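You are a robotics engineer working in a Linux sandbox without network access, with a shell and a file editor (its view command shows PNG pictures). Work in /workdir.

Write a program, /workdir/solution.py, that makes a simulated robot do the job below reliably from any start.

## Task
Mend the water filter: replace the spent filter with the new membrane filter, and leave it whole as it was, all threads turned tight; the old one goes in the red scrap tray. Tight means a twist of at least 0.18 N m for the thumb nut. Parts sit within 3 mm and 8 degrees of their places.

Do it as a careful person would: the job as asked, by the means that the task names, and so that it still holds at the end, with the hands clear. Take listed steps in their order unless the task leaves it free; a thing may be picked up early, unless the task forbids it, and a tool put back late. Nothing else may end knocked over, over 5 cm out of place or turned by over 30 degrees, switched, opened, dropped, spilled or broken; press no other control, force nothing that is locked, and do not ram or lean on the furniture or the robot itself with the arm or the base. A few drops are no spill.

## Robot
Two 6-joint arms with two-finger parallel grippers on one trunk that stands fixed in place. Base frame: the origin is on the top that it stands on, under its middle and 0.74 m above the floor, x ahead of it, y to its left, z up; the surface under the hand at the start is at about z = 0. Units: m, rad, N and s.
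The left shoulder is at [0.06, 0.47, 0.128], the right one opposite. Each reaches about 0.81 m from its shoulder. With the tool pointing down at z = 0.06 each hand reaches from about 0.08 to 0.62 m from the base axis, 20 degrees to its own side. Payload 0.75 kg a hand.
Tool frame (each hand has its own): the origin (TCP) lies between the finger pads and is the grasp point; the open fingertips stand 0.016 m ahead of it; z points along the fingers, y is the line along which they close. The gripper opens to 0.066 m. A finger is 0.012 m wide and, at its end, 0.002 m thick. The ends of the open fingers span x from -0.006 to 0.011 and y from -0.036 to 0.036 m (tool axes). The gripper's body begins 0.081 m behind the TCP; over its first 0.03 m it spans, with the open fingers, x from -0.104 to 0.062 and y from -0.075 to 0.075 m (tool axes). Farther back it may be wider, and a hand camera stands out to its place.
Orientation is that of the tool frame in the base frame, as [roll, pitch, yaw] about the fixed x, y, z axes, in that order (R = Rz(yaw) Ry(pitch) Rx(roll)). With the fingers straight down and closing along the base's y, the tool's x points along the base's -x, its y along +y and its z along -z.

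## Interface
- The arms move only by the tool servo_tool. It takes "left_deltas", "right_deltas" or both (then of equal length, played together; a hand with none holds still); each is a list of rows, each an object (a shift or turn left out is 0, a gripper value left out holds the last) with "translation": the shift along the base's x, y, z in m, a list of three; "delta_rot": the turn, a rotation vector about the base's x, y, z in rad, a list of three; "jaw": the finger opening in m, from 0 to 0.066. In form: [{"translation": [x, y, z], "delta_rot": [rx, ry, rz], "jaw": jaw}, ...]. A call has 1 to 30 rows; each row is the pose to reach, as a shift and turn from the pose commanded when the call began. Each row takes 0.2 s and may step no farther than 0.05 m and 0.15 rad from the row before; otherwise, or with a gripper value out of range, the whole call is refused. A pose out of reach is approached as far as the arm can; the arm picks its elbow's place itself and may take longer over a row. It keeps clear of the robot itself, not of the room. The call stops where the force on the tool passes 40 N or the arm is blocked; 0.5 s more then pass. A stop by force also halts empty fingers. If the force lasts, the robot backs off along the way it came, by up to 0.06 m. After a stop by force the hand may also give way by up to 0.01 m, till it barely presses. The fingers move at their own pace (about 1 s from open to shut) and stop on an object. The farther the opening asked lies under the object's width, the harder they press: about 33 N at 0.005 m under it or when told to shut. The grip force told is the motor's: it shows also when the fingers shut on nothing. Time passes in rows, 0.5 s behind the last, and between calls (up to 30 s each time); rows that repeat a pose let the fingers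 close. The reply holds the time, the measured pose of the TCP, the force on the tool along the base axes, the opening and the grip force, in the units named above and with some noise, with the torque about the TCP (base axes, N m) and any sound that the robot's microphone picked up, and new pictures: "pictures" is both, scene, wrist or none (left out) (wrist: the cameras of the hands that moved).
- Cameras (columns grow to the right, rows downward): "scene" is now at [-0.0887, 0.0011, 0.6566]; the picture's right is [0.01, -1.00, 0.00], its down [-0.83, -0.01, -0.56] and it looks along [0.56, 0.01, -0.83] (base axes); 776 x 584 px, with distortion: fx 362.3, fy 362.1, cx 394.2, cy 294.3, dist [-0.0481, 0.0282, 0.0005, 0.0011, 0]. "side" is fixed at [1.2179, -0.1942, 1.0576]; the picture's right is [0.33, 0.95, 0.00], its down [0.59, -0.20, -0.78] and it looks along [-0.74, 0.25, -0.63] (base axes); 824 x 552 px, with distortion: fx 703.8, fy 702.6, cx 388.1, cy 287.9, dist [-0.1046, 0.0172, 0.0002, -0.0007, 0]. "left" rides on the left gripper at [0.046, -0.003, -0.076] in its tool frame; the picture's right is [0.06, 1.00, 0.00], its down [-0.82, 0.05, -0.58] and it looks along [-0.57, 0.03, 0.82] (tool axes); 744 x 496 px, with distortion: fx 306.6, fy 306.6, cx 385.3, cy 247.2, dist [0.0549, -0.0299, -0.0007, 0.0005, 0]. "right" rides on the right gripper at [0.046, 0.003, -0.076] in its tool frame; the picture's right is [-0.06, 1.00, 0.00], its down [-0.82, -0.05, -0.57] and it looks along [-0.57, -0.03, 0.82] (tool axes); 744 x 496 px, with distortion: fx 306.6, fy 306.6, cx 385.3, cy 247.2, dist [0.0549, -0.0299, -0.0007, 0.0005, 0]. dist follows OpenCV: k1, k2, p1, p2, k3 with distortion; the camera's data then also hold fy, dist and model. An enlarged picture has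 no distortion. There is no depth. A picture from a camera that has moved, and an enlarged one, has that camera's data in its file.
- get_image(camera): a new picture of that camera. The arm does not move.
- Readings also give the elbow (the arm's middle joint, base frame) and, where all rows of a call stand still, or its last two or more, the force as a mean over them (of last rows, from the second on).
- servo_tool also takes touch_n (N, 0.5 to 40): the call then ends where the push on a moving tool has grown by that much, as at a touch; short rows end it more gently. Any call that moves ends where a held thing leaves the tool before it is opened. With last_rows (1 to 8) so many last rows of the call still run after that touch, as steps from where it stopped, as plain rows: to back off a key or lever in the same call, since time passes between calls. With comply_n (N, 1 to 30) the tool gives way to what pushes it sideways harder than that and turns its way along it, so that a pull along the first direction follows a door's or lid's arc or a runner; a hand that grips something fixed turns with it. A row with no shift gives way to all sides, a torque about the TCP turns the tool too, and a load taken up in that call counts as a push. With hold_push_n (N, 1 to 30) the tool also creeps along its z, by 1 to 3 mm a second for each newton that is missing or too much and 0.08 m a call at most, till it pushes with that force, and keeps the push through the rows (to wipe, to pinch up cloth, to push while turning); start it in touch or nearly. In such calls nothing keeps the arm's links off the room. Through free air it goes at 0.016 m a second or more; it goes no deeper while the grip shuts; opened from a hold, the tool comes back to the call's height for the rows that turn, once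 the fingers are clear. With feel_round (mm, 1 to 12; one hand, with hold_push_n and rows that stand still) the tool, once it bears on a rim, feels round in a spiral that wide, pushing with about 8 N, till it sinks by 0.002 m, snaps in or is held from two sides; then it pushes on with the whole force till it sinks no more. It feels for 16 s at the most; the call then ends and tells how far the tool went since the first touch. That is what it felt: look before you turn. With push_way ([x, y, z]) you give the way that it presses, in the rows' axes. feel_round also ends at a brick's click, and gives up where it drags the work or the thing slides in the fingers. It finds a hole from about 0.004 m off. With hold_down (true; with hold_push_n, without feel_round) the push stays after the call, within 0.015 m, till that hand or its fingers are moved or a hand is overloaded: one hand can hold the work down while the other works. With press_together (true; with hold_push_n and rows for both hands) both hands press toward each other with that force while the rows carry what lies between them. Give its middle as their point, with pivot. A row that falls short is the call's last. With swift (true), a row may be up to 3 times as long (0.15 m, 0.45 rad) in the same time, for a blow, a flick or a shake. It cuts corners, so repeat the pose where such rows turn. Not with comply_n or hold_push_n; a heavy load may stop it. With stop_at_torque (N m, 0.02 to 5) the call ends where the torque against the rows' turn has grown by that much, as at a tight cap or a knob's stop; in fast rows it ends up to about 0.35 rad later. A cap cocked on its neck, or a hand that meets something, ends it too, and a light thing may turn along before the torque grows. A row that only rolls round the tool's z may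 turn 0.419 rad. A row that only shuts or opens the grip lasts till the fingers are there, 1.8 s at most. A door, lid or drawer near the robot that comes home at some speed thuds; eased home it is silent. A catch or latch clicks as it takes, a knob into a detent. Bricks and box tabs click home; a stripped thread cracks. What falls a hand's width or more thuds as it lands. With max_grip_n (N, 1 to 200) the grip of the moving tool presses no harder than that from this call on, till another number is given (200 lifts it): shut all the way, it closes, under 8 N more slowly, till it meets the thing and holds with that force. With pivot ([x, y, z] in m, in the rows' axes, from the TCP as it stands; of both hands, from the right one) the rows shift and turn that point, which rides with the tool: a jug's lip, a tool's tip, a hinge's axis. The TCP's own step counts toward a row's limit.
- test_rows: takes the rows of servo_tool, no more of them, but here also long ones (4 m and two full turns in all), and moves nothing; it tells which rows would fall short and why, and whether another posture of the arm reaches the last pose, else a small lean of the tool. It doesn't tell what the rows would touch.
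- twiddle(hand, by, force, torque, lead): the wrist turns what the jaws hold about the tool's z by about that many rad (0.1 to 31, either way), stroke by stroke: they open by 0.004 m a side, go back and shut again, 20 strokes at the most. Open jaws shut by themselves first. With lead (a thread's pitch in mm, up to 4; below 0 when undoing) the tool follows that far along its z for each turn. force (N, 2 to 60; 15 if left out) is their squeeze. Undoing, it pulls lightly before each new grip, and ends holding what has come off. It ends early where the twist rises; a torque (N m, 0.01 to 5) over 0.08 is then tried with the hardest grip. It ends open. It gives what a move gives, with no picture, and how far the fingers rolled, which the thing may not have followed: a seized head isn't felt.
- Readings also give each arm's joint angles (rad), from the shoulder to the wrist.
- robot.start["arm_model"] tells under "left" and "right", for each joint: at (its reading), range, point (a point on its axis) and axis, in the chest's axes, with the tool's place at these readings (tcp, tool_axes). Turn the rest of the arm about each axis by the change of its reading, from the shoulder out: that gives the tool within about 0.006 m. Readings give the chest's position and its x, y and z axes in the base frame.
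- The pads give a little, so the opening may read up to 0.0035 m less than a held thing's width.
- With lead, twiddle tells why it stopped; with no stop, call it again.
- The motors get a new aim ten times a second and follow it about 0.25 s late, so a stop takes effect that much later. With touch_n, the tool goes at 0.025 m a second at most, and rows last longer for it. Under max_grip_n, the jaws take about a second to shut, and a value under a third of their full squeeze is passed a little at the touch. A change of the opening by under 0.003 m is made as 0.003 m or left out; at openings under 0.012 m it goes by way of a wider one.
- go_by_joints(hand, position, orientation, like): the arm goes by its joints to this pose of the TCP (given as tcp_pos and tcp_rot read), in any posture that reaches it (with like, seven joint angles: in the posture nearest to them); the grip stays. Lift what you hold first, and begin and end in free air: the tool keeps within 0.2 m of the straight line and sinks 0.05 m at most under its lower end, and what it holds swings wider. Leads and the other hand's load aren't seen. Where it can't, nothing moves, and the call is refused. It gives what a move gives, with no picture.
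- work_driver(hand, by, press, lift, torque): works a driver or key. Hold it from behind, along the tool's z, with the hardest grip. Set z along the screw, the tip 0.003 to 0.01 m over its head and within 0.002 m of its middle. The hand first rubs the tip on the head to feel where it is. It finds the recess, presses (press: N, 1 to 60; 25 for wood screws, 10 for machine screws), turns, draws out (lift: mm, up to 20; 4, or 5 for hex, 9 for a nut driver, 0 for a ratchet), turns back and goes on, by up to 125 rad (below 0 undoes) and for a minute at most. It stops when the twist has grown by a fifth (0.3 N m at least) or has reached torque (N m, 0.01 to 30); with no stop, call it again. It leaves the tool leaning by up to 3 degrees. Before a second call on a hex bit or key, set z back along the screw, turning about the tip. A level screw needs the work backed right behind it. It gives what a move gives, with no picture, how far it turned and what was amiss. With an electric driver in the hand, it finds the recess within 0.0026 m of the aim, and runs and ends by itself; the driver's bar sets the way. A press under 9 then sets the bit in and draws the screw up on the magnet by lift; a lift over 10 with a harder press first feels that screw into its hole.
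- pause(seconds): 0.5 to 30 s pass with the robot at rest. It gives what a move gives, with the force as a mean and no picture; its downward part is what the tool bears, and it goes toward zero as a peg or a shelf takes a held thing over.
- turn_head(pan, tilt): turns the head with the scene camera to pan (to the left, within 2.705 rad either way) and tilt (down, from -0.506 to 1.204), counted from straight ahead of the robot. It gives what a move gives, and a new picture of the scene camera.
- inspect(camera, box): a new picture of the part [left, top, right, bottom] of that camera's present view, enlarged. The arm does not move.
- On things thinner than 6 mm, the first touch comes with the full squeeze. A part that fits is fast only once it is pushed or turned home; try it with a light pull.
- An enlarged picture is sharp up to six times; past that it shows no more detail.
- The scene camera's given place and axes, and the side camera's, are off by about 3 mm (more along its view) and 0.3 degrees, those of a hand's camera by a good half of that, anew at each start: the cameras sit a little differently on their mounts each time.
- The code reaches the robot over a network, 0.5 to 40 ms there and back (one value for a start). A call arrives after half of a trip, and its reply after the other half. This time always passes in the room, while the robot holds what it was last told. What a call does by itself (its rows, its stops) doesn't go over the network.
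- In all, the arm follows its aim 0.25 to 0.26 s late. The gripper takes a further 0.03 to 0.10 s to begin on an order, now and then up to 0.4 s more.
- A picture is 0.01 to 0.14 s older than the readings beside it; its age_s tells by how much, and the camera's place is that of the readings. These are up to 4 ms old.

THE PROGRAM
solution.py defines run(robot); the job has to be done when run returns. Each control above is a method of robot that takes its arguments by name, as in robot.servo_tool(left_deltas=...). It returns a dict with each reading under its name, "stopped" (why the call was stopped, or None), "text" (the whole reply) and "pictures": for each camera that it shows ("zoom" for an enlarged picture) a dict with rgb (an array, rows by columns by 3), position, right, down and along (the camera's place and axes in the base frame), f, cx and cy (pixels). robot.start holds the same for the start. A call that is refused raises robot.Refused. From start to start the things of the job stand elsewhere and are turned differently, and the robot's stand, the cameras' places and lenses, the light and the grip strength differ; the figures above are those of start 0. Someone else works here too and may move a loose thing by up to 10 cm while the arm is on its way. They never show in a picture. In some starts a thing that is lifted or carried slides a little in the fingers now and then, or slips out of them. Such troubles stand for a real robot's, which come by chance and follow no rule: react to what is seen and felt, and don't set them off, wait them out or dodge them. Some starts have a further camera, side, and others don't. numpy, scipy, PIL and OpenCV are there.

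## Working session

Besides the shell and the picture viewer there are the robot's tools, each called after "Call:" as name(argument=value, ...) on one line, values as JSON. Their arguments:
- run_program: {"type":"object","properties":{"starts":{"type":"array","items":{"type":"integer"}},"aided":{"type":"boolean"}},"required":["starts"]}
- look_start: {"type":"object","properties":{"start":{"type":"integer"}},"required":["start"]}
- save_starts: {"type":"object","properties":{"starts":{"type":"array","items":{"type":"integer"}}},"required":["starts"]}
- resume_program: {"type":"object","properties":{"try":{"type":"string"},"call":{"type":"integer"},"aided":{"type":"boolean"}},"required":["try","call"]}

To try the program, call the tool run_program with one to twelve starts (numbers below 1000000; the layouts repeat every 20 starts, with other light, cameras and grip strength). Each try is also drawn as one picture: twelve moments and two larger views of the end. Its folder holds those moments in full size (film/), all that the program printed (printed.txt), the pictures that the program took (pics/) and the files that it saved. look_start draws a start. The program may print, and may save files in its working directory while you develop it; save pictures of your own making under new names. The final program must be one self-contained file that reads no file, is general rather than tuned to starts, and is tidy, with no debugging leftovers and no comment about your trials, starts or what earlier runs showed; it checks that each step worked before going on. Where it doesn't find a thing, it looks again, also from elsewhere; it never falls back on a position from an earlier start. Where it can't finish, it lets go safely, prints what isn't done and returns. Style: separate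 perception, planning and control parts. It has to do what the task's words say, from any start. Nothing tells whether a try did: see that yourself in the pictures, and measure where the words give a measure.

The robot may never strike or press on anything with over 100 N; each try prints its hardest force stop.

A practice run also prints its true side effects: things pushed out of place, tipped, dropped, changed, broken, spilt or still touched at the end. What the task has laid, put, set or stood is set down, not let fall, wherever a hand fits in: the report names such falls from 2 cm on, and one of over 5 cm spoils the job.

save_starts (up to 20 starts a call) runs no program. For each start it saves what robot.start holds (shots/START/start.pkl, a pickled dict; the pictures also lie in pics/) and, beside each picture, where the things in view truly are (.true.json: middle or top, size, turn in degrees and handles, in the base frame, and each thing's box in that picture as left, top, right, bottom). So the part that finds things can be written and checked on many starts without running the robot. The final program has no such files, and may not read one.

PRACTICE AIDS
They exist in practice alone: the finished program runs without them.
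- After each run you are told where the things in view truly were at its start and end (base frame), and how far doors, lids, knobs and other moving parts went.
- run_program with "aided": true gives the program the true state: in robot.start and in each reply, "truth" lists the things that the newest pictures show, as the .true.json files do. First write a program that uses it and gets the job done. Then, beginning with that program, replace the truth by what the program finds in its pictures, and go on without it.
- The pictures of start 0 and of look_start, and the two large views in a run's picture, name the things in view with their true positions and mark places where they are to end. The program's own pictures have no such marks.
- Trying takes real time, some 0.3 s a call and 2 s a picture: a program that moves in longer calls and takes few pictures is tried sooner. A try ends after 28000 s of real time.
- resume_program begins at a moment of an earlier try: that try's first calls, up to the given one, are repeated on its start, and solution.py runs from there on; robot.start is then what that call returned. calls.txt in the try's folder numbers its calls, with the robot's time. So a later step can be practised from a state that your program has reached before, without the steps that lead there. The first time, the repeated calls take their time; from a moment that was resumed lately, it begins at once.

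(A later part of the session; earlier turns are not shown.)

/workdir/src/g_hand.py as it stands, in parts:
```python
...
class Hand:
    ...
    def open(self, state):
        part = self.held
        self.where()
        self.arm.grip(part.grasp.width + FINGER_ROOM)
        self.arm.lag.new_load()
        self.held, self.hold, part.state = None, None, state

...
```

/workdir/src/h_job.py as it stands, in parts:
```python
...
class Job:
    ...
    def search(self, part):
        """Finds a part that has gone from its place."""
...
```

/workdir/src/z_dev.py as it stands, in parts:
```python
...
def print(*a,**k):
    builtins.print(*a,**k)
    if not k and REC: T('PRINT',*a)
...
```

View /workdir/v/a.png

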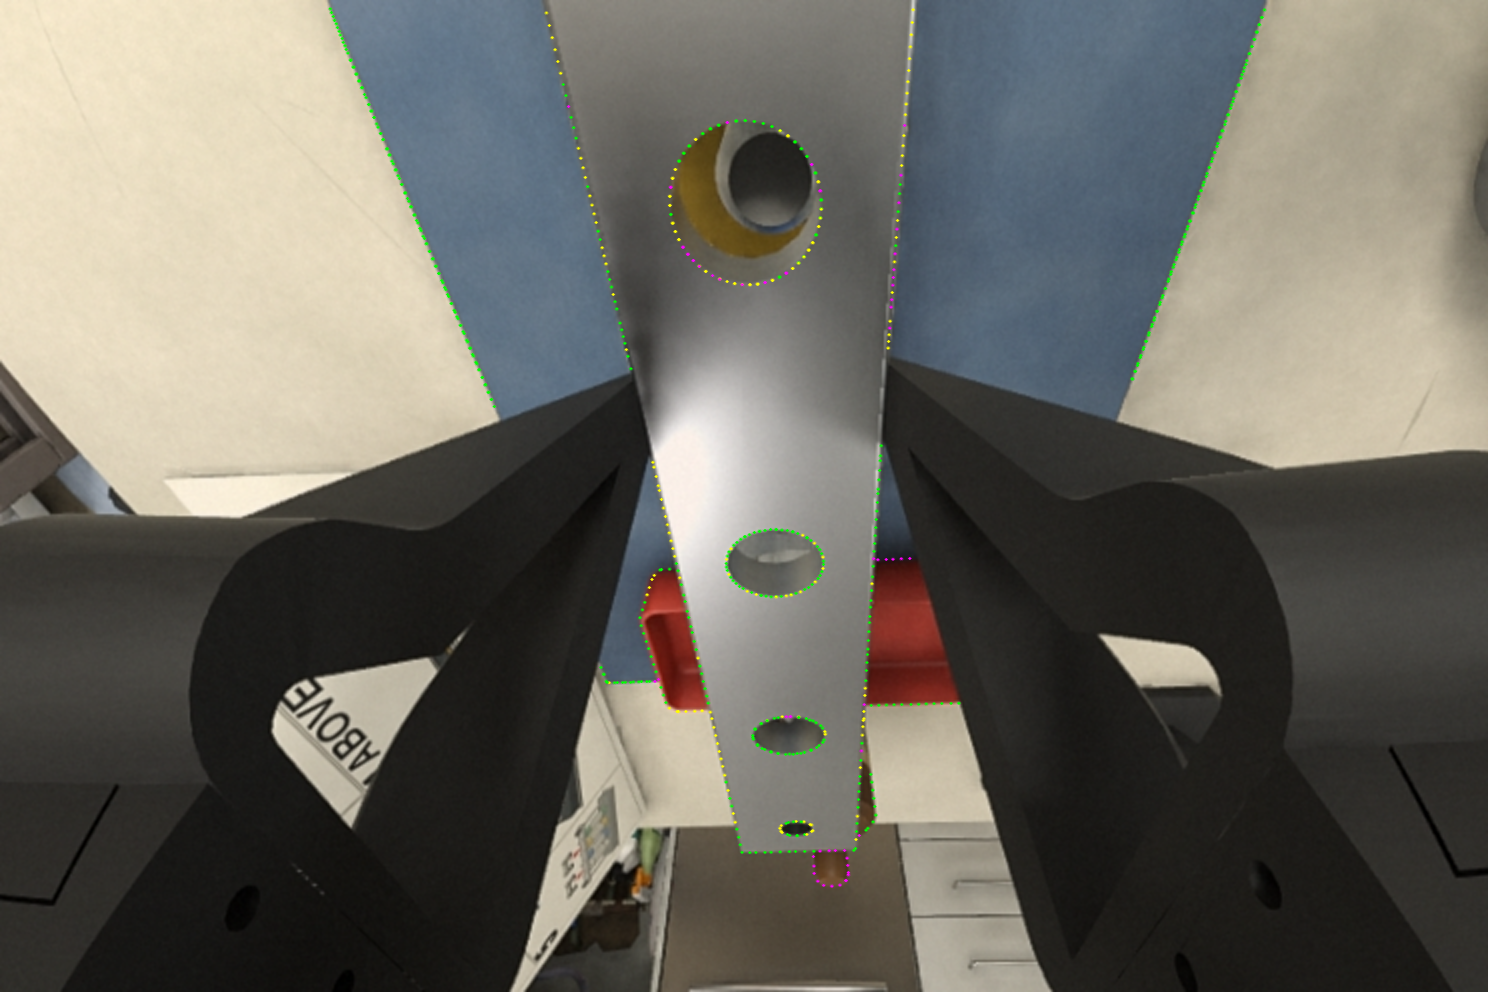

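```bash
cd /workdir && for s in 20 22 23; do echo "#### $s"; awk '/===== 6 /,/===== 8 /' runs/009_start$s/trace.txt | cut -c1-210 | head -48; done
```

```text
#### 20
#263 t368 ===== 6 put the spent filter in the scrap tray
#264 t373 r go [-82.3 -358.5 301.0] miss [2.0 -0.8 -1.0][-0.2 0.3 -0.3] q [ 0.59 -0.48  1.78 -0.07  1.81  0.54] lean 0
#265 t378 l go [0.5 -31.4 214.7] miss [0.0 -0.9 0.6][-0.3 0.1 -0.2] q [ 1.11  0.82  0.34 -0.02  1.79  0.01] lean 10
#266 t378 l look True 0.85/678 corr [-0.1 0.3 -0.6][-0.1 0.1 -0.1] | spent filter err[0.1 0.3 -0.5] z23.0 tilt 0.1/0 yaw -0.1/0 0.55/75;
#267 t380 l move [-0.4 -31.8 195.8] miss [0.9 -0.6 -3.5][0.1 -0.0 -0.2]
#268 t380 l look True 0.85/724 corr [0.0 -0.3 0.0][-0.1 0.0 -0.0] | spent filter err[-0.2 0.7 -0.5] z23.0 tilt 0.1/0 yaw -0.1/0 0.57/87;
#270 t382 l settle [0.7 0.1 -3.6][0.1 -0.0 -0.1] -> [-0.3 0.5 1.3][0.0 -0.0 -0.1]
#271 t383 l move [1.5 -31.8 170.5] miss [-0.9 -0.6 -0.2][0.1 0.0 -0.1]
#273 t385 l settle [-0.9 -0.6 -0.2][0.1 0.0 -0.1] -> [0.3 0.2 -0.6][0.4 -0.5 0.3]
#274 t386 l grip (0,) moved [-0.2 0.6 4.3][-0.0 -0.0 0.1] w 0.0152
#275 t387 l move [0.4 -32.2 184.9] miss [-0.3 0.2 5.2][-0.5 -0.1 0.0]
#276 t389 l move [0.5 -31.4 199.2] miss [-0.4 -0.5 5.9][-0.6 -0.1 0.0]
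#276 t389 PRINT While trying to put the spent filter in the scrap tray: the left hand cannot reach [ 0.319 -0.042  0.22 ].
#278 t390 l grip (0,) moved [-0.2 1.0 3.2][0.0 0.0 0.1] w 0.0152
#279 t397 l go [-79.6 380.4 298.4] miss [0.9 -0.3 1.6][-0.2 -0.2 0.0] q [ 0.5  -0.5   1.8  -0.01  1.82  0.45] lean 0
#280 t397    recovered
#281 t399 l go [-8.6 266.1 210.3] miss [-1.0 1.7 -0.1][0.1 -0.0 -0.2] q [ 0.78 -0.21  1.86 -0.13  1.32  0.75] lean 10
#282 t399 l look True 0.90/489 corr [0.3 -0.6 -0.0][-0.2 -0.1 0.0] | scrap tray err[-0.4 -0.1 -0.5] z9.0 tilt 0.0/0 yaw 0.1/0 0.97/70; spent filter err[0.1 0.1 -2.1] z59.5 tilt 0.7/1 yaw 60.4/60 0.85/107; hold 
#283 t401 l move [-9.6 269.4 167.9] miss [-0.1 -0.8 -0.1][-0.1 -0.3 -0.0]
#284 t401 l look True 0.83/381 corr [0.2 0.0 -0.1][-0.0 -0.0 0.0] | spent filter err[0.1 -0.1 -1.1] z17.4 tilt 0.5/0 yaw 60.2/60 0.77/76; hold [-0.3 -0.4 -1.7][0.2 -0.2 -0.0]
#284 t401 l settle [1.1 -1.1 -0.4][-0.2 -0.5 -0.0] -> [1.1 -1.1 -0.4][-0.2 -0.5 -0.0]
#285 t402 l push -3.0 moved [-0.4 -0.4 -2.8][0.1 0.5 0.2] [-9.7 269.1 165.1] F [-1.1 -0.4  1.4] w 0.0152
#286 t404 l push -3.0 moved [0.1 -0.4 -2.5][0.3 0.4 0.0] [-9.6 268.6 162.5] F [-0.7  1.1  1.1] w 0.0152
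#287 t405 l push -3.0 moved [0.0 -0.0 -0.1][0.0 0.0 0.0] [-9.6 268.6 162.4] F [-3.6  4.2  3.5] w 0.0152
#288 t406 l push -4.5 moved [0.1 0.1 -0.1][-0.0 0.1 0.0] [-9.5 268.8 162.3] F [-2.9  2.4 10.1] w 0.0152
#290 t408 l grip (0.032,) moved [0.3 0.2 0.3][-0.1 0.0 -0.1] w 0.0322
#291 t409 l move [-9.7 269.3 208.3] miss [0.5 -0.4 -0.7][0.2 0.1 -0.1]
#292 t409 l look True 0.81/549 corr [0.1 -0.4 0.1][-0.1 -0.1 0.0] | spent filter err[-0.4 -0.1 -0.5] z13.0 tilt 0.0/0 yaw 60.4/60 0.60/76;
#294 t410 checkpoint 7
#294 t410 ===== 7 put the new filter in
#295 t413 l go [-78.5 381.8 299.9] miss [-0.3 -0.3 0.1][-0.2 0.0 -0.0] q [ 0.5  -0.5   1.79 -0.01  1.82  0.45] lean 0
#296 t417 r go [-19.6 -298.8 218.8] miss [1.2 0.5 -0.8][-0.1 0.2 -0.0] q [ 0.65 -0.23  1.85 -0.07  1.49 -0.74] lean 0
#297 t417 r look True 0.96/907 corr [-0.1 -0.8 0.5][0.2 0.0 -0.1] | new filter err[0.2 0.3 -0.5] z9.0 tilt 0.0/0 yaw -2.1/0 0.99/86;
#297 t417    label +-0 new filter err[0.2 0.3 -0.5] z9.0 tilt 0.0/0 yaw -0.1/0
#298 t421 r go [-7.2 -258.9 201.0] miss [0.4 -0.6 -0.0][-0.2 -0.1 -0.4] q [ 0.73 -0.11  1.79 -0.07  1.44  0.67] lean 0
#299 t421 r look True 0.94/619 corr [0.2 -0.1 -0.1][0.0 -0.1 -0.0] | new filter err[0.4 0.2 -0.5] z9.0 tilt 0.0/0 yaw -0.1/0 1.00/112;
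#300 t423 r move [-7.4 -260.6 177.9] miss [0.6 0.4 0.1][-0.1 -0.1 0.1]
#301 t423 r look True 0.94/627 corr [-0.0 -0.2 -0.1][-0.0 0.0 -0.0] | new filter err[0.6 0.1 -0.5] z9.0 tilt 0.0/0 yaw -0.1/0 0.99/128;
#301 t423 r settle [0.9 0.6 0.2][-0.1 -0.1 0.1] -> [0.9 0.6 0.2][-0.1 -0.1 0.1]
#302 t424 r move [-7.0 -258.8 155.5] miss [0.5 -1.4 0.5][0.1 -0.3 -0.1]
#304 t426 r settle [0.5 -1.4 0.5][0.1 -0.3 -0.1] -> [-0.5 -0.4 0.0][0.3 -0.0 0.2]
#306 t428 r grip (0,) moved [-0.5 1.0 0.2][0.2 0.2 -0.2] w 0.0152
#307 t430 r move [-6.6 -257.9 201.5] miss [0.1 -0.8 -0.3][0.1 -0.1 -0.2]
#308 t430 r look True 0.92/484 corr [-0.2 0.0 0.2][0.0 -0.0 -0.0] | new filter err[-0.0 0.7 0.2] z54.7 tilt 0.7/1 yaw 0.1/0 0.80/85; hold [0.6 -1.4 -0.2][0.5 0.3 0.0]
#309 t435 r go [3.4 -31.1 210.6] miss [-0.9 -0.4 3.7][0.1 -0.3 -0.4] q [ 1.06  0.58  0.78 -0.06  1.75  1.01] lean 0
#310 t435 r look True 0.86/676 corr [-0.5 0.1 -0.3][-0.1 -0.1 -0.1] | new filter err[-0.3 0.5 -0.4] z63.1 tilt 0.3/0 yaw 0.3/0 0.75/77; hold [0.8 -1.3 -0.1][0.5 0.4 0.0]
#311 t437 r move [2.2 -32.3 193.6] miss [-0.3 0.3 -0.3][0.2 -0.3 -0.0]
#312 t437 r look True 0.84/593 corr [-0.1 0.1 -0.2][-0.0 0.0 -0.0] | new filter err[-0.3 1.1 -0.2] z46.3 tilt 0.5/0 yaw 0.1/0 0.80/78; hold [1.1 -1.2 -0.1][0.5 0.5 0.0]
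#### 22
#267 t372 ===== 6 put the spent filter in the scrap tray
#268 t377 r go [-76.7 -367.4 300.7] miss [-0.2 -0.2 -0.7][-0.1 0.1 0.1] q [ 0.53 -0.48  1.79 -0.06  1.81  0.62] lean 0
#269 t382 l go [-1.3 -31.0 213.4] miss [1.3 -0.6 1.9][-0.4 -0.0 0.2] q [ 1.12  0.65  0.66 -0.05  1.57  0.02] lean 15
#270 t382 l look True 0.80/631 corr [0.6 -0.7 -0.2][-0.1 0.1 -0.1] | spent filter err[0.3 -0.4 -0.5] z23.0 tilt 0.0/0 yaw -0.1/0 0.57/62;
#271 t384 l move [-1.5 -31.6 195.2] miss [1.5 -0.2 -2.9][0.1 0.2 0.1]
#272 t384 l look True 0.80/662 corr [-0.0 0.1 -0.2][-0.0 0.0 0.0] | spent filter err[0.2 -0.4 -0.5] z23.0 tilt 0.0/0 yaw -0.1/0 0.57/65;
#274 t386 l settle [1.4 -0.3 -2.7][0.1 0.1 0.1] -> [0.0 0.0 1.7][-0.3 0.2 -0.3]
#275 t387 l move [-0.1 -31.5 172.5] miss [0.1 -0.2 -2.2][0.3 0.3 0.2]
#277 t389 l settle [0.1 -0.2 -2.2][0.3 0.3 0.2] -> [0.2 -0.3 0.1][-0.4 -0.1 0.3]
#279 t391 l grip (0,) moved [-0.4 0.1 1.2][0.0 -0.0 -0.0] w 0.0152
#280 t392 l move [-1.1 -31.1 188.1] miss [0.5 -0.2 -1.6][0.1 -0.1 0.1]
#281 t394 l move [-1.1 -30.4 204.0] miss [0.6 -1.0 -2.5][0.3 0.1 -0.2]
#282 t396 l move [-1.2 -31.3 218.5] miss [0.7 -0.1 -2.0][0.2 -0.1 -0.2]
#283 t396 l look True 0.86/503 corr [-0.0 -0.1 0.1][-0.0 0.1 -0.1] | spent filter err[0.1 0.1 -0.2] z70.3 tilt 0.2/0 yaw 0.1/0 0.63/72; hold [-0.0 0.2 -0.1][-0.1 -0.0 0.0]
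#283 t396 PRINT While trying to put the spent filter in the scrap tray: the left hand has no free way to [0.306 0.265 0.206].
#285 t398 l grip (0,) moved [0.1 0.5 1.6][0.1 0.0 -0.0] w 0.0152
#286 t399 l move [-7.2 -21.2 266.3] miss [0.7 0.1 -2.6][0.2 0.0 0.1]
#286 t399 PRINT While trying to put the spent filter in the scrap tray: the left hand has no free way to [0.24 0.37 0.3 ].
#288 t401 l grip (0,) moved [0.3 -0.7 3.0][-0.6 -0.3 -0.0] w 0.0152
#289 t407 l go [-75.5 371.4 301.9] miss [-0.1 1.0 -1.9][0.4 1.3 0.2] q [ 0.53 -0.48  1.78 -0.04  1.81  0.49] lean 1
#290 t407    recovered
#291 t410 l go [-8.9 267.6 212.3] miss [-0.6 -0.2 -6.0][0.7 0.5 -0.1] q [ 0.82 -0.24  1.91 -0.22  1.28  0.81] lean 15
#292 t410 l look True 0.90/502 corr [-0.2 0.2 -0.4][-0.1 0.0 0.0] | scrap tray err[-0.4 -0.2 -0.5] z9.0 tilt 0.0/0 yaw -0.2/0 0.67/44; spent filter err[0.5 -0.3 0.4] z63.9 tilt 1.0/1 yaw 60.1/60 0.81/111; hold 
#293 t412 l move [-10.9 269.0 167.3] miss [1.3 -0.2 -2.2][0.7 0.3 -0.1]
#294 t412 l look True 0.82/360 corr [0.0 0.6 -0.1][0.0 0.0 0.0] | spent filter err[-0.4 -1.3 0.4] z18.9 tilt 0.7/1 yaw 60.1/60 0.79/81; hold [0.2 0.0 -0.3][-0.0 0.0 0.0]
#294 t412 l settle [0.8 1.0 -2.0][0.7 0.1 -0.1] -> [0.8 1.0 -2.0][0.7 0.1 -0.1]
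#295 t413 l push -3.0 moved [-0.5 -0.5 -1.2][-0.2 0.3 -0.0] [-11.3 269.0 166.0] F [-0.7  1.6  2. ] w 0.0152
#296 t415 l push -3.0 moved [-1.4 -1.4 -1.6][-0.3 0.6 0.1] [-12.7 267.6 164.3] F [-2.  -0.2  2.8] w 0.0152
#297 t416 l push -3.0 moved [-1.4 -1.2 -1.7][-0.1 0.6 0.2] [-14.1 266.4 162.6] F [-0.4  0.9  0.7] w 0.0152
#298 t417 l push -3.0 moved [-0.3 -0.3 -0.8][-0.1 0.2 0.1] [-14.4 266.1 161.8] F [-0.3  1.7  6.6] w 0.0152
#299 t418 l push -3.0 moved [0.1 -0.4 -0.1][-0.1 -0.0 -0.1] [-14.3 265.7 161.8] F [-3.3  1.   6.1] w 0.0152
#300 t419 l push -4.5 moved [-0.2 -0.5 -0.1][-0.2 0.1 0.2] [-14.4 265.2 161.7] F [-3.4  4.9  5.8] w 0.0152
#302 t421 l grip (0.032,) moved [0.1 -0.1 0.3][0.0 -0.1 -0.0] w 0.0323
#303 t422 l move [-13.7 264.4 207.5] miss [-0.6 0.6 -0.5][0.5 0.1 0.3]
#304 t422 l look True 0.84/633 corr [-0.3 -0.0 -0.3][-0.1 0.0 -0.0] | spent filter err[0.3 -0.6 -0.5] z13.0 tilt 0.0/0 yaw 60.5/61 0.64/77;
#306 t424 checkpoint 7
#306 t424 ===== 7 put the new filter in
#307 t426 l go [-73.9 373.6 300.3] miss [-2.0 0.1 -0.3][-0.2 0.3 -0.3] q [ 0.53 -0.46  1.77 -0.04  1.82  0.49] lean 0
#308 t430 r go [-31.7 -65.2 219.9] miss [-0.6 0.5 -1.9][-0.2 0.1 0.2] q [ 1.08  0.35  1.12 -0.06  1.64  0.05] lean 0
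#309 t430 r look True 0.84/986 corr [-0.4 -0.8 0.0][0.0 -0.0 -0.1] | new filter err[70.9 319.1 51.5] z9.0 tilt 0.0/90 yaw -14.3/-75 0.10/8;
#310 t430 r look True 0.83/981 corr [-0.0 0.0 0.0][0.0 -0.0 0.0] | new filter err[69.9 318.5 51.5] z9.0 tilt 0.0/90 yaw -14.3/-75 0.13/11;
#310 t430 PRINT While trying to put the new filter in: the new filter is not seen in its place.
#311 t432 r move [-32.0 -67.0 264.8] miss [0.3 0.6 0.1][-0.0 -0.1 -0.2]
#312 t435 r go [-75.7 -366.2 302.4] miss [0.4 -0.5 -2.4][-0.0 0.2 -0.1] q [ 0.53 -0.48  1.78 -0.06  1.81  0.62] lean 0
#314 t435    find False 0.15 lost new filter:-
#314 t435    find True 0.45 loose new filter:-
#314 t435    label +-2 new filter:-
#314 t435    recovered
#### 23
#254 t363 ===== 6 put the spent filter in the scrap tray
#255 t368 r go [-76.6 -363.6 300.7] miss [0.5 -0.5 -0.7][-0.1 0.0 -0.1] q [ 0.52 -0.48  1.78 -0.    1.82  0.61] lean 0
#256 t373 l go [1.2 -32.2 212.1] miss [0.0 -0.1 3.2][-0.3 -0.0 -0.1] q [1.1  0.79 0.4  0.02 1.76 0.06] lean 10
#257 t373 l look True 0.89/698 corr [0.8 0.2 -0.7][-0.0 0.1 0.0] | spent filter err[0.6 -0.7 -0.5] z23.0 tilt 0.0/0 yaw 1.2/1 0.54/78;
#258 t374 l move [0.3 -32.6 195.6] miss [0.9 0.2 -3.3][0.1 0.2 0.0]
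#259 t374 l look True 0.88/739 corr [-0.0 -0.2 -0.1][-0.1 0.0 -0.1] | spent filter err[0.3 -0.6 -0.5] z23.0 tilt 0.1/0 yaw 1.2/1 0.55/87;
#260 t376 l settle [0.6 0.6 -3.2][0.2 0.2 0.1] -> [-0.0 -0.5 1.2][-0.3 0.3 -0.3]
#261 t377 l move [0.4 -32.5 174.5] miss [0.9 0.0 -4.2][0.4 0.0 -0.1]
#266 t382 l settle [0.9 0.1 -4.2][0.4 0.0 -0.1] -> [0.2 1.0 -1.8][-0.0 0.1 0.1]
#268 t384 l grip (0,) moved [-0.4 0.1 1.4][-0.0 0.0 -0.0] w 0.0151
#269 t385 l move [0.9 -33.9 186.0] miss [-0.2 0.7 2.5][-0.2 -0.1 -0.0]
#270 t387 l move [0.8 -33.0 201.8] miss [-0.2 -0.3 1.7][-0.2 -0.0 0.1]
#271 t388 l move [0.9 -33.8 216.1] miss [-0.2 0.5 2.5][-0.3 -0.2 0.0]
#272 t388 l look True 0.98/564 corr [-0.4 0.4 -0.8][0.0 0.1 -0.0] | spent filter err[-0.2 -0.8 0.1] z64.6 tilt 0.6/0 yaw 1.1/1 0.68/92; hold [1.0 0.7 -0.0][-0.3 0.1 0.1]
#272 t388 PRINT While trying to put the spent filter in the scrap tray: the left hand has no free way to [0.308 0.259 0.209].
#274 t390 l grip (0,) moved [-0.3 -0.0 2.9][-0.3 -0.0 -0.0] w 0.0151
#274 t390 PRINT While trying to put the spent filter in the scrap tray: the left hand has no free way to [0.24 0.37 0.3 ].
#276 t392 l grip (0,) moved [0.5 -0.6 -1.0][0.0 0.0 0.1] w 0.0151
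#276 t392 PRINT While trying to put the spent filter in the scrap tray: the left hand has no free way to [0.24 0.37 0.3 ].
#278 t394 l grip (0,) moved [0.4 -1.3 -10.7][0.8 0.3 -0.1] w 0.0151
#279 t400 l go [-73.9 376.0 299.7] miss [-0.7 0.2 0.3][-0.1 -0.3 -0.2] q [ 0.49 -0.48  1.79  0.03  1.82  0.48] lean 0
#280 t400    recovered
#281 t403 l go [-5.7 265.8 211.5] miss [0.0 1.0 -2.8][0.3 0.4 -0.0] q [ 0.76 -0.21  1.87 -0.09  1.33  0.78] lean 11
#282 t403 l look True 0.83/381 corr [0.3 -0.3 -0.2][-0.0 -0.1 0.0] | scrap tray err[-0.3 0.1 -0.5] z9.0 tilt 0.0/0 yaw -0.2/0 0.38/24; spent filter err[-0.4 -0.0 -0.8] z60.7 tilt 0.6/1 yaw 60.4/61 0.74/97; hold
#283 t403 l look True 0.82/376 corr [0.0 -0.0 0.0][-0.0 -0.0 0.0] | scrap tray err[-0.3 0.1 -0.5] z9.0 tilt 0.0/0 yaw -0.2/0 0.38/25; spent filter err[-0.5 -0.0 -0.8] z60.7 tilt 0.7/1 yaw 60.4/61 0.78/100; hold
#283 t403 PRINT While trying to put the spent filter in the scrap tray: the scrap tray is not seen in its place.
#285 t405 l grip (0,) moved [-0.1 -0.1 0.3][0.0 0.0 -0.0] w 0.0151
#286 t407 l move [-4.1 265.7 256.8] miss [-0.9 -0.1 -0.2][-0.0 0.1 -0.1]
#287 t409 l go [-73.7 375.9 300.0] miss [-0.5 0.2 -0.0][-0.1 0.2 0.2] q [ 0.49 -0.48  1.79  0.03  1.81  0.48] lean 0
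#289 t409    find True 0.15 loose scrap tray:-
#289 t409    recovered
#290 t412 l go [-5.5 266.1 209.7] miss [0.1 0.5 -1.2][0.2 -0.1 -0.0] q [ 0.76 -0.21  1.87 -0.09  1.33  0.77] lean 10
#291 t412 l look True 0.81/363 corr [-0.0 -0.3 -0.2][0.0 -0.0 0.0] | scrap tray err[-0.3 0.1 -0.5] z9.0 tilt 0.0/0 yaw -0.3/0 0.38/25; spent filter err[-0.5 -0.5 -0.4] z59.1 tilt 0.2/0 yaw 60.0/60 0.75/97; hold
#292 t412 l look True 0.82/364 corr [0.0 -0.0 0.0][-0.0 -0.0 0.0] | scrap tray err[-0.3 0.2 -0.5] z9.0 tilt 0.0/0 yaw -0.2/0 0.43/28; spent filter err[-0.5 -0.5 -0.4] z59.1 tilt 0.2/0 yaw 60.0/60 0.75/98; hold 
#293 t414 l move [-5.4 267.7 168.0] miss [0.6 -0.1 -0.5][0.1 0.0 0.1]
#294 t414 l look True 0.80/368 corr [0.1 -0.0 0.0][-0.0 -0.0 -0.0] | spent filter err[0.2 0.1 -1.0] z17.5 tilt 0.1/0 yaw 59.8/60 0.67/66; hold [1.0 0.6 -0.3][-0.3 0.1 0.0]
#294 t414 l settle [0.6 0.1 -0.5][0.1 -0.1 0.1] -> [0.6 0.1 -0.5][0.1 -0.1 0.1]
#295 t415 l push -3.0 moved [-0.9 -1.3 -2.8][0.1 0.7 0.1] [-6.3 266.5 165.2] F [-3.2  2.1 -1.4] w 0.0151
#296 t416 l push -3.0 moved [0.1 -0.0 -1.8][0.1 0.2 -0.0] [-6.2 266.4 163.4] F [-4.2  2.3  2.7] w 0.0151
#297 t418 l push -3.0 moved [-0.0 -0.1 0.0][-0.0 0.0 -0.0] [-6.2 266.4 163.4] F [ 0.5 -1.7  9.8] w 0.0151
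#298 t419 l push -4.5 moved [-0.1 -0.0 -0.1][0.0 0.1 0.0] [-6.3 266.4 163.3] F [-3.2  4.   6.4] w 0.0151
#300 t420 l grip (0.032,) moved [0.4 -0.3 0.3][-0.2 -0.0 0.0] w 0.0322
#301 t422 l move [-4.8 265.7 210.2] miss [-1.2 0.3 -1.7][0.1 0.2 -0.1]
#302 t422 l look True 0.79/515 corr [0.1 -0.2 0.0][0.0 -0.0 -0.0] | spent filter err[0.4 0.2 -0.5] z13.0 tilt 0.0/0 yaw 60.0/60 0.63/79;
#304 t423 checkpoint 7
#304 t423 ===== 7 put the new filter in
#305 t426 l go [-73.9 377.1 300.8] miss [-0.3 -0.5 -0.8][0.2 -0.0 0.0] q [ 0.48 -0.49  1.78  0.04  1.82  0.47] lean 0
#306 t430 r go [-17.0 -298.8 221.1] miss [0.1 0.2 -3.1][-0.2 0.5 -0.2] q [ 0.62 -0.24  1.85 -0.    1.5  -0.6 ] lean 1
```

```bash
cd /workdir && head -42 runs/009_start22/trace.txt | cut -c1-200; grep -n "new filter\|!!" runs/009_start22/trace.txt | cut -c1-200 | head -20; ls runs/009_start22 runs/009_start22/film
```

```text
#0 t0 ===== 0 look the kit over
#2 t0 l look True 0.81/712 corr [-4.1 4.0 -0.8][-0.6 1.6 1.4] |
#4 t5 l go [-76.6 372.6 301.0] miss [0.0 -0.0 -1.0][0.0 -0.0 0.1] q [ 0.52 -0.45  1.75 -0.03  1.84  0.48] lean 0
#5 t5 l look True 0.94/400 corr [2.1 -0.7 3.6][-0.1 0.2 0.1] |
#6 t5 r look True 0.76/583 corr [-2.5 -4.0 1.1][0.3 3.4 6.6] |
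#8 t9 r go [-77.1 -367.1 300.0] miss [0.4 -0.2 0.0][0.2 -0.1 -0.3] q [ 0.54 -0.48  1.79 -0.06  1.81  0.62] lean 0
#9 t9 r look True 0.89/374 corr [-0.7 1.2 0.0][-0.0 0.0 -0.0] |
#10 t9    find False 0.15 lost scrap tray:-
#10 t9    find True 0.45 loose scrap tray:-
#11 t9    find True 0.15 loose new filter:-
#11 t9    label +-26 new filter:-
#12 t13 checkpoint 1
#12 t13 ===== 1 pull the right pipe link off
#13 t18 r go [-0.5 -60.5 228.4] miss [0.4 0.0 1.6][-0.0 -0.2 -0.0] q [ 1.03  0.46  0.93 -0.05  1.73 -0.45] lean 0
#14 t18 r look True 0.92/744 corr [0.8 0.1 0.4][-0.0 0.1 0.1] | right pipe link err[0.2 0.4 0.4] z158.4 tilt 0.0/0 yaw 0.0/0 0.90/130;
#15 t20 r move [-0.0 -60.7 213.0] miss [0.0 0.1 -0.6][-0.0 -0.1 0.1]
#16 t20 r look True 0.92/750 corr [-0.2 0.0 -0.1][0.0 0.1 0.0] | right pipe link err[0.1 0.5 0.5] z158.5 tilt 0.0/0 yaw 0.1/0 0.86/134;
#16 t20 r settle [0.2 0.2 -0.5][-0.1 -0.2 0.2] -> [0.2 0.2 -0.5][-0.1 -0.2 0.2]
#17 t21 r move [-0.6 -60.4 188.5] miss [0.6 -0.2 -2.9][-0.1 -0.0 -0.1]
#19 t23 r settle [0.6 -0.2 -2.9][-0.1 -0.0 -0.1] -> [0.5 -0.0 -0.7][0.2 -0.0 -0.0]
#21 t25 r grip (0,) moved [0.4 -0.0 0.2][0.0 -0.0 -0.1] w 0.0118
#22 t27      !! servo_tool None pop
#22 t27 r move [0.5 -60.7 200.2] miss [-0.6 0.1 1.2][0.1 -0.0 0.0]
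#23 t28 r move [0.4 -60.2 215.3] miss [-0.5 -0.4 1.1][0.1 0.0 0.1]
#24 t30 r move [0.2 -60.7 230.0] miss [-0.3 0.1 1.4][0.1 -0.1 -0.2]
#25 t30 r look True 0.92/399 corr [-0.0 0.1 0.2][0.0 0.0 0.0] | right pipe link err[0.3 0.5 0.1] z202.1 tilt 0.1/0 yaw 0.4/0 1.00/98; hold [-0.2 0.0 0.2][0.0 -0.0 0.0]
#26 t35 r go [-130.8 -259.4 81.9] miss [0.8 1.0 0.2][-0.2 -0.2 -0.2] q [ 1.05 -0.25  2.35 -0.05  1.01 -0.43] lean 0
#27 t35 r look True 0.85/201 corr [-0.8 -1.1 -0.6][0.0 0.0 0.1] | right pipe link err[-0.5 -0.1 -1.0] z53.0 tilt 0.3/0 yaw 0.3/0 1.00/123; hold [-0.2 0.0 0.4][0.1 -0.0 0.0]
#28 t37 r move [-129.3 -258.9 40.3] miss [-0.7 0.5 1.0][0.0 0.1 0.3]
#29 t37 r look True 0.97/153 corr [-0.0 0.1 -0.0][0.0 0.0 0.0] | right pipe link err[-0.2 -0.4 -1.0] z12.0 tilt 0.1/0 yaw -0.2/0 1.00/123; hold [-0.2 0.0 0.4][0.1 -0.0 0.0]
#29 t37 r settle [-0.7 0.4 1.0][0.1 0.1 0.3] -> [-0.7 0.4 1.0][0.1 0.1 0.3]
#30 t38 r push -3.0 moved [-0.3 -0.2 -0.9][-0.1 0.1 0.0] [-129.6 -259.0 39.3] F [-2.   1.   4.8] w 0.0118
#31 t39 r push -3.0 moved [-0.3 -0.7 -1.7][-0.4 0.2 -0.0] [-129.9 -259.7 37.6] F [-2.2 -3.   4.6] w 0.0118
#32 t40 r push -3.0 moved [0.1 0.0 -0.1][-0.0 -0.0 -0.0] [-129.8 -259.7 37.5] F [-3.8 -4.8  9.7] w 0.0118
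#33 t42 r push -4.5 moved [-0.1 0.0 -0.0][-0.1 -0.1 0.1] [-129.9 -259.6 37.5] F [-1.8 -5.3  9.9] w 0.0118
#35 t43 r grip (0.031,) moved [0.5 -0.1 0.1][-0.0 -0.1 -0.1] w 0.0308
#36 t45 r move [-129.2 -259.3 83.7] miss [-0.2 -0.5 -1.1][0.1 -0.1 -0.3]
#37 t45 r look True 0.90/423 corr [0.1 -0.1 -0.3][0.1 -0.0 0.0] | right pipe link err[-0.4 -0.5 0.0] z9.0 tilt 0.0/0 yaw -0.1/0 1.00/141;
#38 t46 checkpoint 2
#38 t46 ===== 2 pull the left pipe link off
#39 t51 r go [-76.2 -367.6 299.4] miss [-0.3 -0.4 0.6][0.1 0.3 0.0] q [ 0.54 -0.48  1.79 -0.06  1.8   0.63] lean 0
#40 t56 l go [-0.3 61.7 228.2] miss [0.3 -1.2 1.8][-0.2 0.2 -0.0] q [ 1.03  0.5   0.86 -0.04  1.79 -0.58] lean 0
10:#11 t9    find True 0.15 loose new filter:-
11:#11 t9    label +-26 new filter:-
22:#22 t27      !! servo_tool None pop
50:#51 t67      !! servo_tool None pop
289:#306 t424 ===== 7 put the new filter in
292:#309 t430 r look True 0.84/986 corr [-0.4 -0.8 0.0][0.0 -0.0 -0.1] | new filter err[70.9 319.1 51.5] z9.0 tilt 0.0/90 yaw -14.3/-75 0.10/8;
293:#310 t430 r look True 0.83/981 corr [-0.0 0.0 0.0][0.0 -0.0 0.0] | new filter err[69.9 318.5 51.5] z9.0 tilt 0.0/90 yaw -14.3/-75 0.13/11;
294:#310 t430 PRINT While trying to put the new filter in: the new filter is not seen in its place.
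297:#314 t435    find False 0.15 lost new filter:-
298:#314 t435    find True 0.45 loose new filter:-
299:#314 t435    label +-2 new filter:-
302:#316 t443 r look True 0.80/222 corr [0.5 0.3 -0.1][0.0 -0.0 0.0] | new filter:- 0.64/72;
303:#316 t443    label +-0 new filter:-
304:#316 t443 PRINT While trying to put the new filter in: the new filter lies on its side.
309:#321 t451 r look True 0.79/220 corr [0.2 0.1 -0.3][-0.0 -0.0 -0.0] | new filter:- 0.65/77;
310:#321 t451    label +-0 new filter:-
311:#321 t451 PRINT While trying to put the new filter in: the new filter lies on its side.
316:#326 t459 r look True 0.77/210 corr [0.1 0.0 -0.3][-0.0 -0.0 -0.0] | new filter:- 0.62/73;
317:#326 t459    label +-0 new filter:-
318:#326 t459 PRINT While trying to put the new filter in: the new filter lies on its side.
runs/009_start22:
calls.txt
film
film.png
log.pkl
looks.pkl
pics
printed.txt
solution.py
trace.txt

runs/009_start22/film:
00_0s.png
01_23s.png
02_46s.png
03_82s.png
04_101s.png
05_142s.png
06_182s.png
07_255s.png
08_319s.png
09_423s.png
10_448s.png
11_472s.png
```

View /workdir/runs/009_start22/film.png

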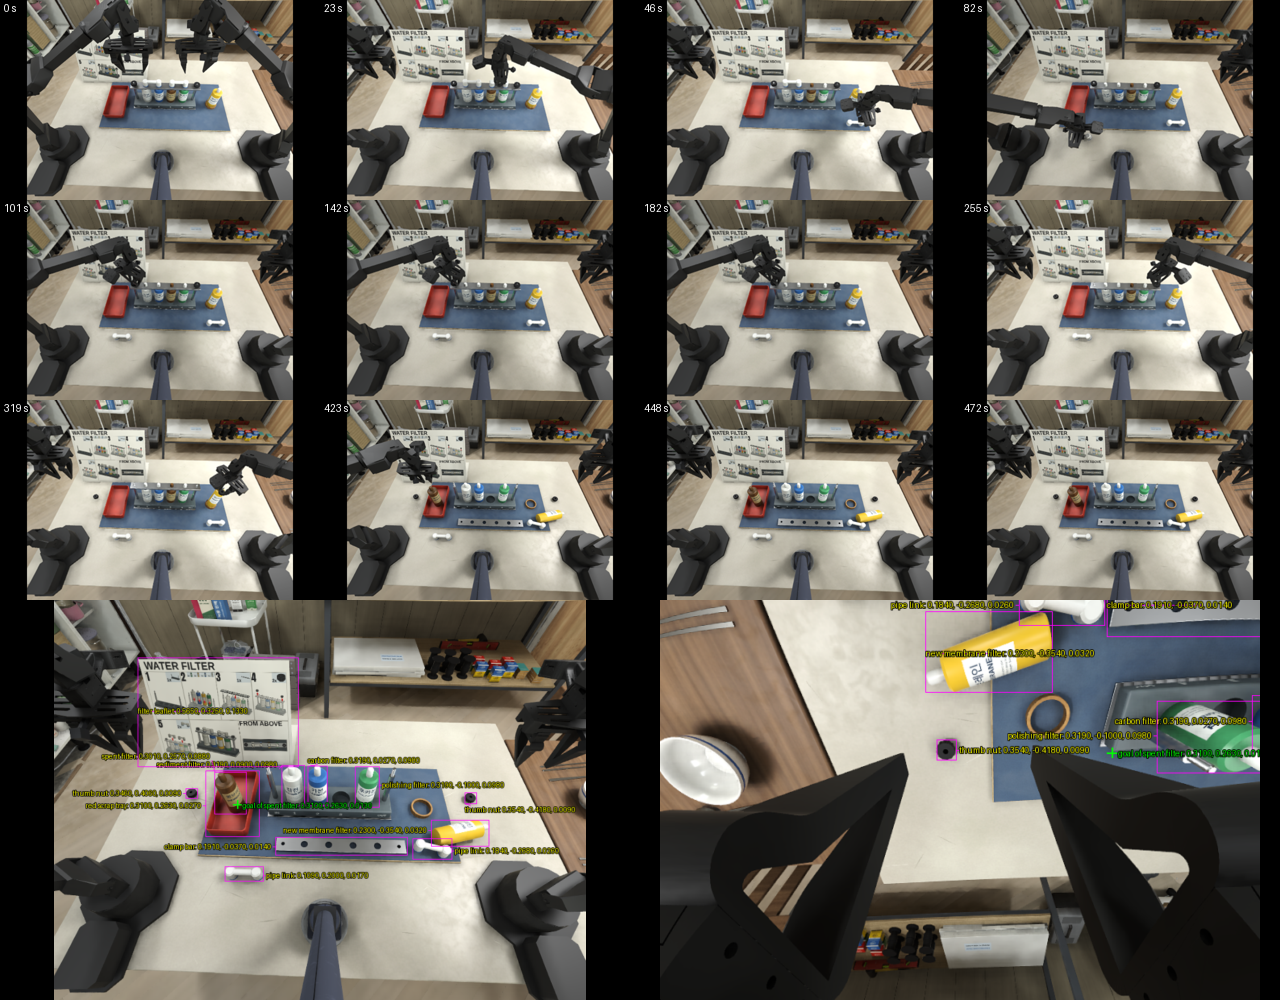

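```bash
cd /workdir && awk '/===== 5 /,/===== 6 /' runs/009_start25/trace.txt | cut -c1-190 | head -40; echo ...; awk '/===== 14 /,/===== 15 /' runs/009_start25/trace.txt | cut -c1-190 | head -16; python3 - <<'EOF'
import re,glob
for f in sorted(glob.glob('/workdir/runs/00[89]_*/trace.txt')):
    last=None;out=[]
    for l in open(f):
        if 'grip (0,)' in l: last=None
        m=re.search(r'hold \[(.*?)\]\[(.*?)\]',l)
        if m:
            v=[float(x) for x in (m.group(1)+' '+m.group(2)).split()]
            p=last or [0]*6
            d=[a-b for a,b in zip(v,p)]
            if max(map(abs,d[:3]))>2.2 or max(map(abs,d[3:]))>2.5: out.append(l.split()[0]+' '+re.findall(r'([a-z ]+) ?(?:err|:-)',l)[-1].strip()+' '+str([round(x,1) for x in d]))
            last=v
    print(f.split('/')[3],*out,sep='\n    ')
EOF
```

```text
#237 t338 ===== 5 lift the clamp bar off
#238 t344 r go [-0.6 2.1 209.6] miss [0.2 0.4 1.1][0.3 0.1 0.2] q [ 1.07  0.75  0.47  0.01  1.89 -0.45] lean 0
#239 t344 r look True 0.92/673 corr [-0.1 -0.6 -0.3][0.0 0.1 -0.3] | clamp bar err[0.3 0.5 -0.1] z148.3 tilt 0.0/0 yaw -0.5/0 0.97/229;
#240 t346 r move [-0.4 2.2 179.6] miss [0.3 0.6 -2.2][-0.2 0.1 -0.1]
#241 t346 r look True 0.93/744 corr [0.0 0.2 -0.0][0.1 0.0 -0.0] | clamp bar err[0.4 0.4 -0.0] z148.4 tilt 0.0/0 yaw -0.5/0 0.97/268;
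#241 t346 r settle [0.4 0.2 -2.0][-0.3 0.1 -0.1] -> [0.4 0.2 -2.0][-0.3 0.1 -0.1]
#242 t347 r move [0.2 3.7 165.7] miss [-0.1 -0.9 0.2][-0.2 0.1 -0.1]
#243 t348 r settle [-0.1 -0.9 0.2][-0.2 0.1 -0.1] -> [0.2 -0.1 -0.9][0.0 0.1 0.3]
#245 t351 r grip (0,) moved [0.0 -0.1 1.0][0.1 0.0 0.0] w 0.0376
#246 t352 r move [-0.2 2.7 181.2] miss [0.0 0.1 4.3][0.6 -0.2 -0.1]
#247 t354 r move [0.1 3.0 198.4] miss [-0.3 -0.2 4.6][0.5 -0.2 -0.1]
#247 t354 PRINT While trying to lift the clamp bar off: the right hand cannot reach [ 0.323 -0.002  0.221].
#249 t355 r grip (0,) moved [0.1 -0.0 0.8][0.0 -0.0 0.0] w 0.0376
#250 t357      !! servo_tool stopped in row 3 (right hand): the force on the tool passed its limit at 40 N (the readings are from after the stop); the commanded pose is now the measured one 
#250 t357 PRINT While trying to lift the clamp bar off: the right arm was stopped in row 3 (right hand): the force on the tool passed its limit at 40 N (the readings are from after the stop)
#251 t358 r grip (0,) moved [1.1 -0.0 -1.0][-0.0 0.0 0.4] w 0.0376
#252 t359 r move [1.4 1.2 205.5] miss [-2.5 -1.5 11.6][0.8 -0.7 -0.4]
#254 t364 r go [-82.9 -365.0 298.9] miss [-0.2 0.1 1.1][0.2 -0.3 -0.1] q [ 0.52 -0.5   1.81  0.01  1.81  0.55] lean 0
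#255 t364    recovered
#257 t373 r go [-117.8 -22.5 71.6] miss [-0.8 -0.8 1.9][0.2 0.2 -0.0] q [ 1.27  0.42  1.51  0.01  1.18 -0.26] lean 0
#258 t373 r look True 0.73/272 corr [-0.8 -0.0 0.1][-0.0 0.0 -0.1] | clamp bar err[-0.1 0.8 -0.3] z52.2 tilt 1.7/2 yaw -0.5/0 0.98/453; hold [-1.2 0.0 0.1][-0.3 -1.8 0.4]
#259 t375 r move [-120.8 -24.8 31.8] miss [0.7 1.4 0.7][0.0 -0.1 0.2]
#260 t375 r look True 0.91/245 corr [-0.1 -0.0 -0.3][-0.0 0.0 -0.0] | clamp bar err[0.1 0.7 -0.5] z11.9 tilt 0.4/0 yaw -0.2/0 0.98/455; hold [-1.3 0.1 0.2][-0.5 -1.9 0.4]
#260 t375 r settle [0.9 1.4 1.1][0.0 -0.4 0.1] -> [0.9 1.4 1.1][0.0 -0.4 0.1]
#261 t376 r push -3.0 moved [0.2 -0.1 -3.6][-0.3 0.1 -0.1] [-121.0 -25.0 27.9] F [-1.5 -6.7  2.7] w 0.0376
#262 t377 r push -3.0 moved [0.0 -0.0 0.0][-0.1 0.1 -0.0] [-121.0 -25.0 27.9] F [ -4.3 -12.7   5.4] w 0.0376
#263 t378 r push -4.5 moved [0.0 0.0 -0.1][-0.0 0.0 0.0] [-121.0 -25.0 27.8] F [-0.7 -2.3 10.9] w 0.0376
#265 t380 r grip (0.0531,) moved [0.1 -0.8 0.5][-0.2 0.0 0.1] w 0.0536
#266 t382 r move [-120.8 -26.0 74.9] miss [-0.1 0.2 -1.5][-0.2 0.2 0.1]
#267 t382 r look True 0.82/743 corr [-0.2 -0.2 0.2][-0.0 -0.0 0.0] | clamp bar err[-0.1 0.1 -0.5] z9.0 tilt 0.0/0 yaw -0.2/0 1.00/403;
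#269 t383 checkpoint 6
#269 t383 ===== 6 put the spent filter in the scrap tray
...
#678 t900 ===== 14 push the right pipe link on
#679 t905 l go [-82.4 379.6 302.4] miss [-1.5 -0.4 -2.4][-0.7 -0.8 -0.3] q [ 0.53 -0.5   1.79  0.    1.82  0.55] lean 1
#680 t910 r go [-131.5 -255.3 80.5] miss [0.2 0.6 0.5][0.1 0.0 -0.1] q [ 1.03 -0.26  2.37  0.01  1.   -0.51] lean 0
#681 t910 r look True 0.67/319 corr [-0.3 -0.2 0.0][-0.0 -0.1 -0.1] | right pipe link err[-46.5 -79.8 0.0] z9.0 tilt 0.0/0 yaw -0.3/-24 0.00/0;
#682 t910 r look True 0.55/260 corr [-0.0 0.0 0.0][0.0 0.0 0.0] | right pipe link err[-46.5 -79.8 0.0] z9.0 tilt 0.0/0 yaw -0.3/-24 0.00/0;
#682 t910 PRINT While trying to push the right pipe link on: the right pipe link is not seen in its place.
#683 t912 r move [-132.2 -256.3 125.7] miss [0.3 0.8 -0.1][0.1 0.0 -0.0]
#684 t916 r go [-83.8 -360.7 299.7] miss [-0.1 -0.1 0.3][-0.0 -0.2 -0.1] q [ 0.52 -0.5   1.81  0.02  1.81  0.55] lean 0
#686 t916    find True 0.15 loose right pipe link:-
#686 t916    recovered
#686 t916 PRINT While trying to push the right pipe link on: the right hand has no grip on the right pipe link.
#687 t916    recovered
#687 t916 PRINT While trying to push the right pipe link on: the right hand has no grip on the right pipe link.
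#688 t916    recovered
#688 t916 PRINT While trying to push the right pipe link on: the right hand has no grip on the right pipe link.
#689 t916    recovered
008_start0
    #131 left thumb nut [-0.1, 0.0, 0.3, 0.8, 1.4, -145.5]
    #212 right thumb nut [-0.3, -0.2, -0.6, -0.4, -1.9, 145.5]
    #215 right thumb nut [-0.3, -0.0, 0.6, 0.5, 0.7, 115.7]
    #238 clamp bar [0.3, 0.0, -1.2, -0.5, -1.0, -115.7]
008_start1
    #125 left thumb nut [-0.3, 0.1, 0.6, -0.1, 0.6, -133.7]
    #201 right thumb nut [0.8, -0.2, -0.9, 0.5, -0.6, 133.7]
    #204 right thumb nut [0.0, -0.1, 0.2, 2.6, -0.4, 110.7]
    #223 clamp bar [0.0, 0.1, -1.0, -3.4, -0.2, -110.6]
008_start11
    #123 left thumb nut [-0.2, 0.1, 0.4, -1.9, -0.6, -136.9]
    #196 right thumb nut [0.5, -0.1, -0.5, 2.3, -0.2, 136.9]
    #199 right thumb nut [-0.4, -0.0, 0.5, -0.9, -0.7, 107.2]
    #220 clamp bar [1.0, 0.3, -1.4, 0.3, 0.7, -107.1]
008_start16
    #124 left thumb nut [-0.1, 0.1, 0.2, -1.7, 0.2, -140.9]
    #205 right thumb nut [0.4, -0.1, -0.4, 1.8, -0.3, 140.9]
    #208 right thumb nut [-0.1, -0.1, 0.2, 0.2, -1.2, 115.0]
    #230 clamp bar [1.1, 0.1, 3.7, -0.3, 1.2, -114.9]
008_start2
008_start4
    #128 left thumb nut [-0.3, 0.0, 0.5, 1.7, 1.0, -140.1]
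    #207 right thumb nut [0.3, -0.4, -0.9, -0.9, -1.1, 140.2]
    #210 right thumb nut [-0.2, 0.1, 0.3, 1.5, 1.1, 120.6]
    #232 clamp bar [0.7, 0.2, -0.9, -2.1, -1.3, -120.6]
008_start5
    #129 left thumb nut [-0.2, 0.1, 0.2, -3.0, -0.1, -141.7]
    #209 right thumb nut [0.2, -0.1, -0.2, 3.2, -0.2, 141.7]
    #212 right thumb nut [-0.2, 0.0, 0.4, 0.5, 0.3, 112.5]
    #236 clamp bar [1.2, 0.0, -1.5, -0.5, -0.8, -112.6]
008_start8
    #133 left thumb nut [-0.2, 0.0, 0.3, -0.4, -1.7, -141.5]
    #213 right thumb nut [0.8, -0.0, -0.6, 0.7, 1.5, 141.5]
    #216 right thumb nut [-0.3, 0.1, 0.4, -1.6, -0.7, 110.8]
    #237 clamp bar [0.3, -0.1, -1.1, 1.6, 0.3, -110.8]
009_start20
    #140 left thumb nut [-0.2, 0.0, 0.4, -0.4, 0.1, 41.1]
    #222 right thumb nut [-0.0, 0.0, 0.2, 0.4, 0.6, -57.4]
    #361 clamp bar [-0.5, 0.0, 0.0, 0.1, -4.9, 0.1]
    #383 clamp bar [-0.5, -0.0, -0.1, -0.0, -6.0, 0.2]
009_start21
    #137 left thumb nut [0.0, 0.0, 0.0, 0.3, 0.7, 49.3]
    #220 right thumb nut [0.0, 0.0, 0.3, 0.6, 1.3, -68.9]
009_start22
    #141 left thumb nut [0.0, 0.0, 0.1, -0.2, 0.8, 43.3]
    #226 right thumb nut [-1.6, 0.1, -3.7, -0.1, -1.5, -65.8]
009_start23
    #133 left thumb nut [0.0, 0.0, 0.0, 0.4, -0.1, 44.3]
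    #214 right thumb nut [0.0, 0.0, 0.2, -0.2, 0.0, -63.4]
    #784 right pipe link [-0.1, -0.0, -9.4, 0.3, -0.0, 0.2]
009_start24
    #137 left thumb nut [0.1, 0.0, -0.2, -0.6, 0.1, 42.4]
    #216 right thumb nut [-0.0, -0.1, 0.2, 0.2, -0.3, -60.7]
    #357 clamp bar [0.0, 0.1, -0.2, -0.1, -5.6, 0.2]
    #368 clamp bar [-0.0, 0.2, -0.3, -0.9, -6.7, 0.0]
009_start25
    #134 left thumb nut [0.0, -0.1, 0.1, -0.7, -0.1, 41.1]
    #224 right thumb nut [-0.1, 0.0, 0.1, -1.3, -1.0, -60.7]
009_start26
    #137 left thumb nut [0.0, 0.0, 0.1, -0.3, -0.1, 42.9]
    #219 right thumb nut [0.0, 0.1, 0.2, -0.4, 0.4, -56.9]
    #343 clamp bar [-0.4, 0.1, -0.4, -0.1, -5.0, 0.1]
    #363 clamp bar [-0.6, 0.1, -0.0, -0.6, -5.4, 0.1]
009_start27
    #138 left thumb nut [0.1, 0.1, -0.1, -0.1, 0.3, 41.5]
    #218 right thumb nut [0.0, -0.1, 0.2, 0.6, -0.1, -58.5]
    #340 clamp bar [-0.4, 0.2, -0.2, -0.2, -5.6, 0.3]
    #359 clamp bar [-0.6, 0.1, 0.0, -0.5, -5.9, 0.3]
009_start28
    #140 left thumb nut [0.0, 0.0, 0.0, 0.3, -0.3, 43.3]
    #230 right thumb nut [0.0, 0.0, 0.1, 0.1, -0.1, -65.7]
009_start31
    #130 left thumb nut [0.0, 0.0, 0.0, -0.2, 0.6, 51.1]
    #211 right thumb nut [0.0, 0.0, 0.2, 0.3, 0.1, -66.3]
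009_start36
    #143 left thumb nut [0.0, 0.0, 0.1, -0.5, 0.1, 46.0]
    #227 right thumb nut [-0.1, 0.0, 0.3, 0.2, -0.1, -57.4]
009_start37
    #139 left thumb nut [-0.1, 0.0, 0.1, -0.4, 0.4, 45.4]
    #220 right thumb nut [-0.1, 0.0, 0.2, 0.3, 0.1, -57.1]
    #358 clamp bar [-0.5, 0.0, -0.1, -0.1, -5.3, 0.0]
    #378 clamp bar [-0.3, 0.0, 4.2, -0.5, -5.2, -0.0]
```

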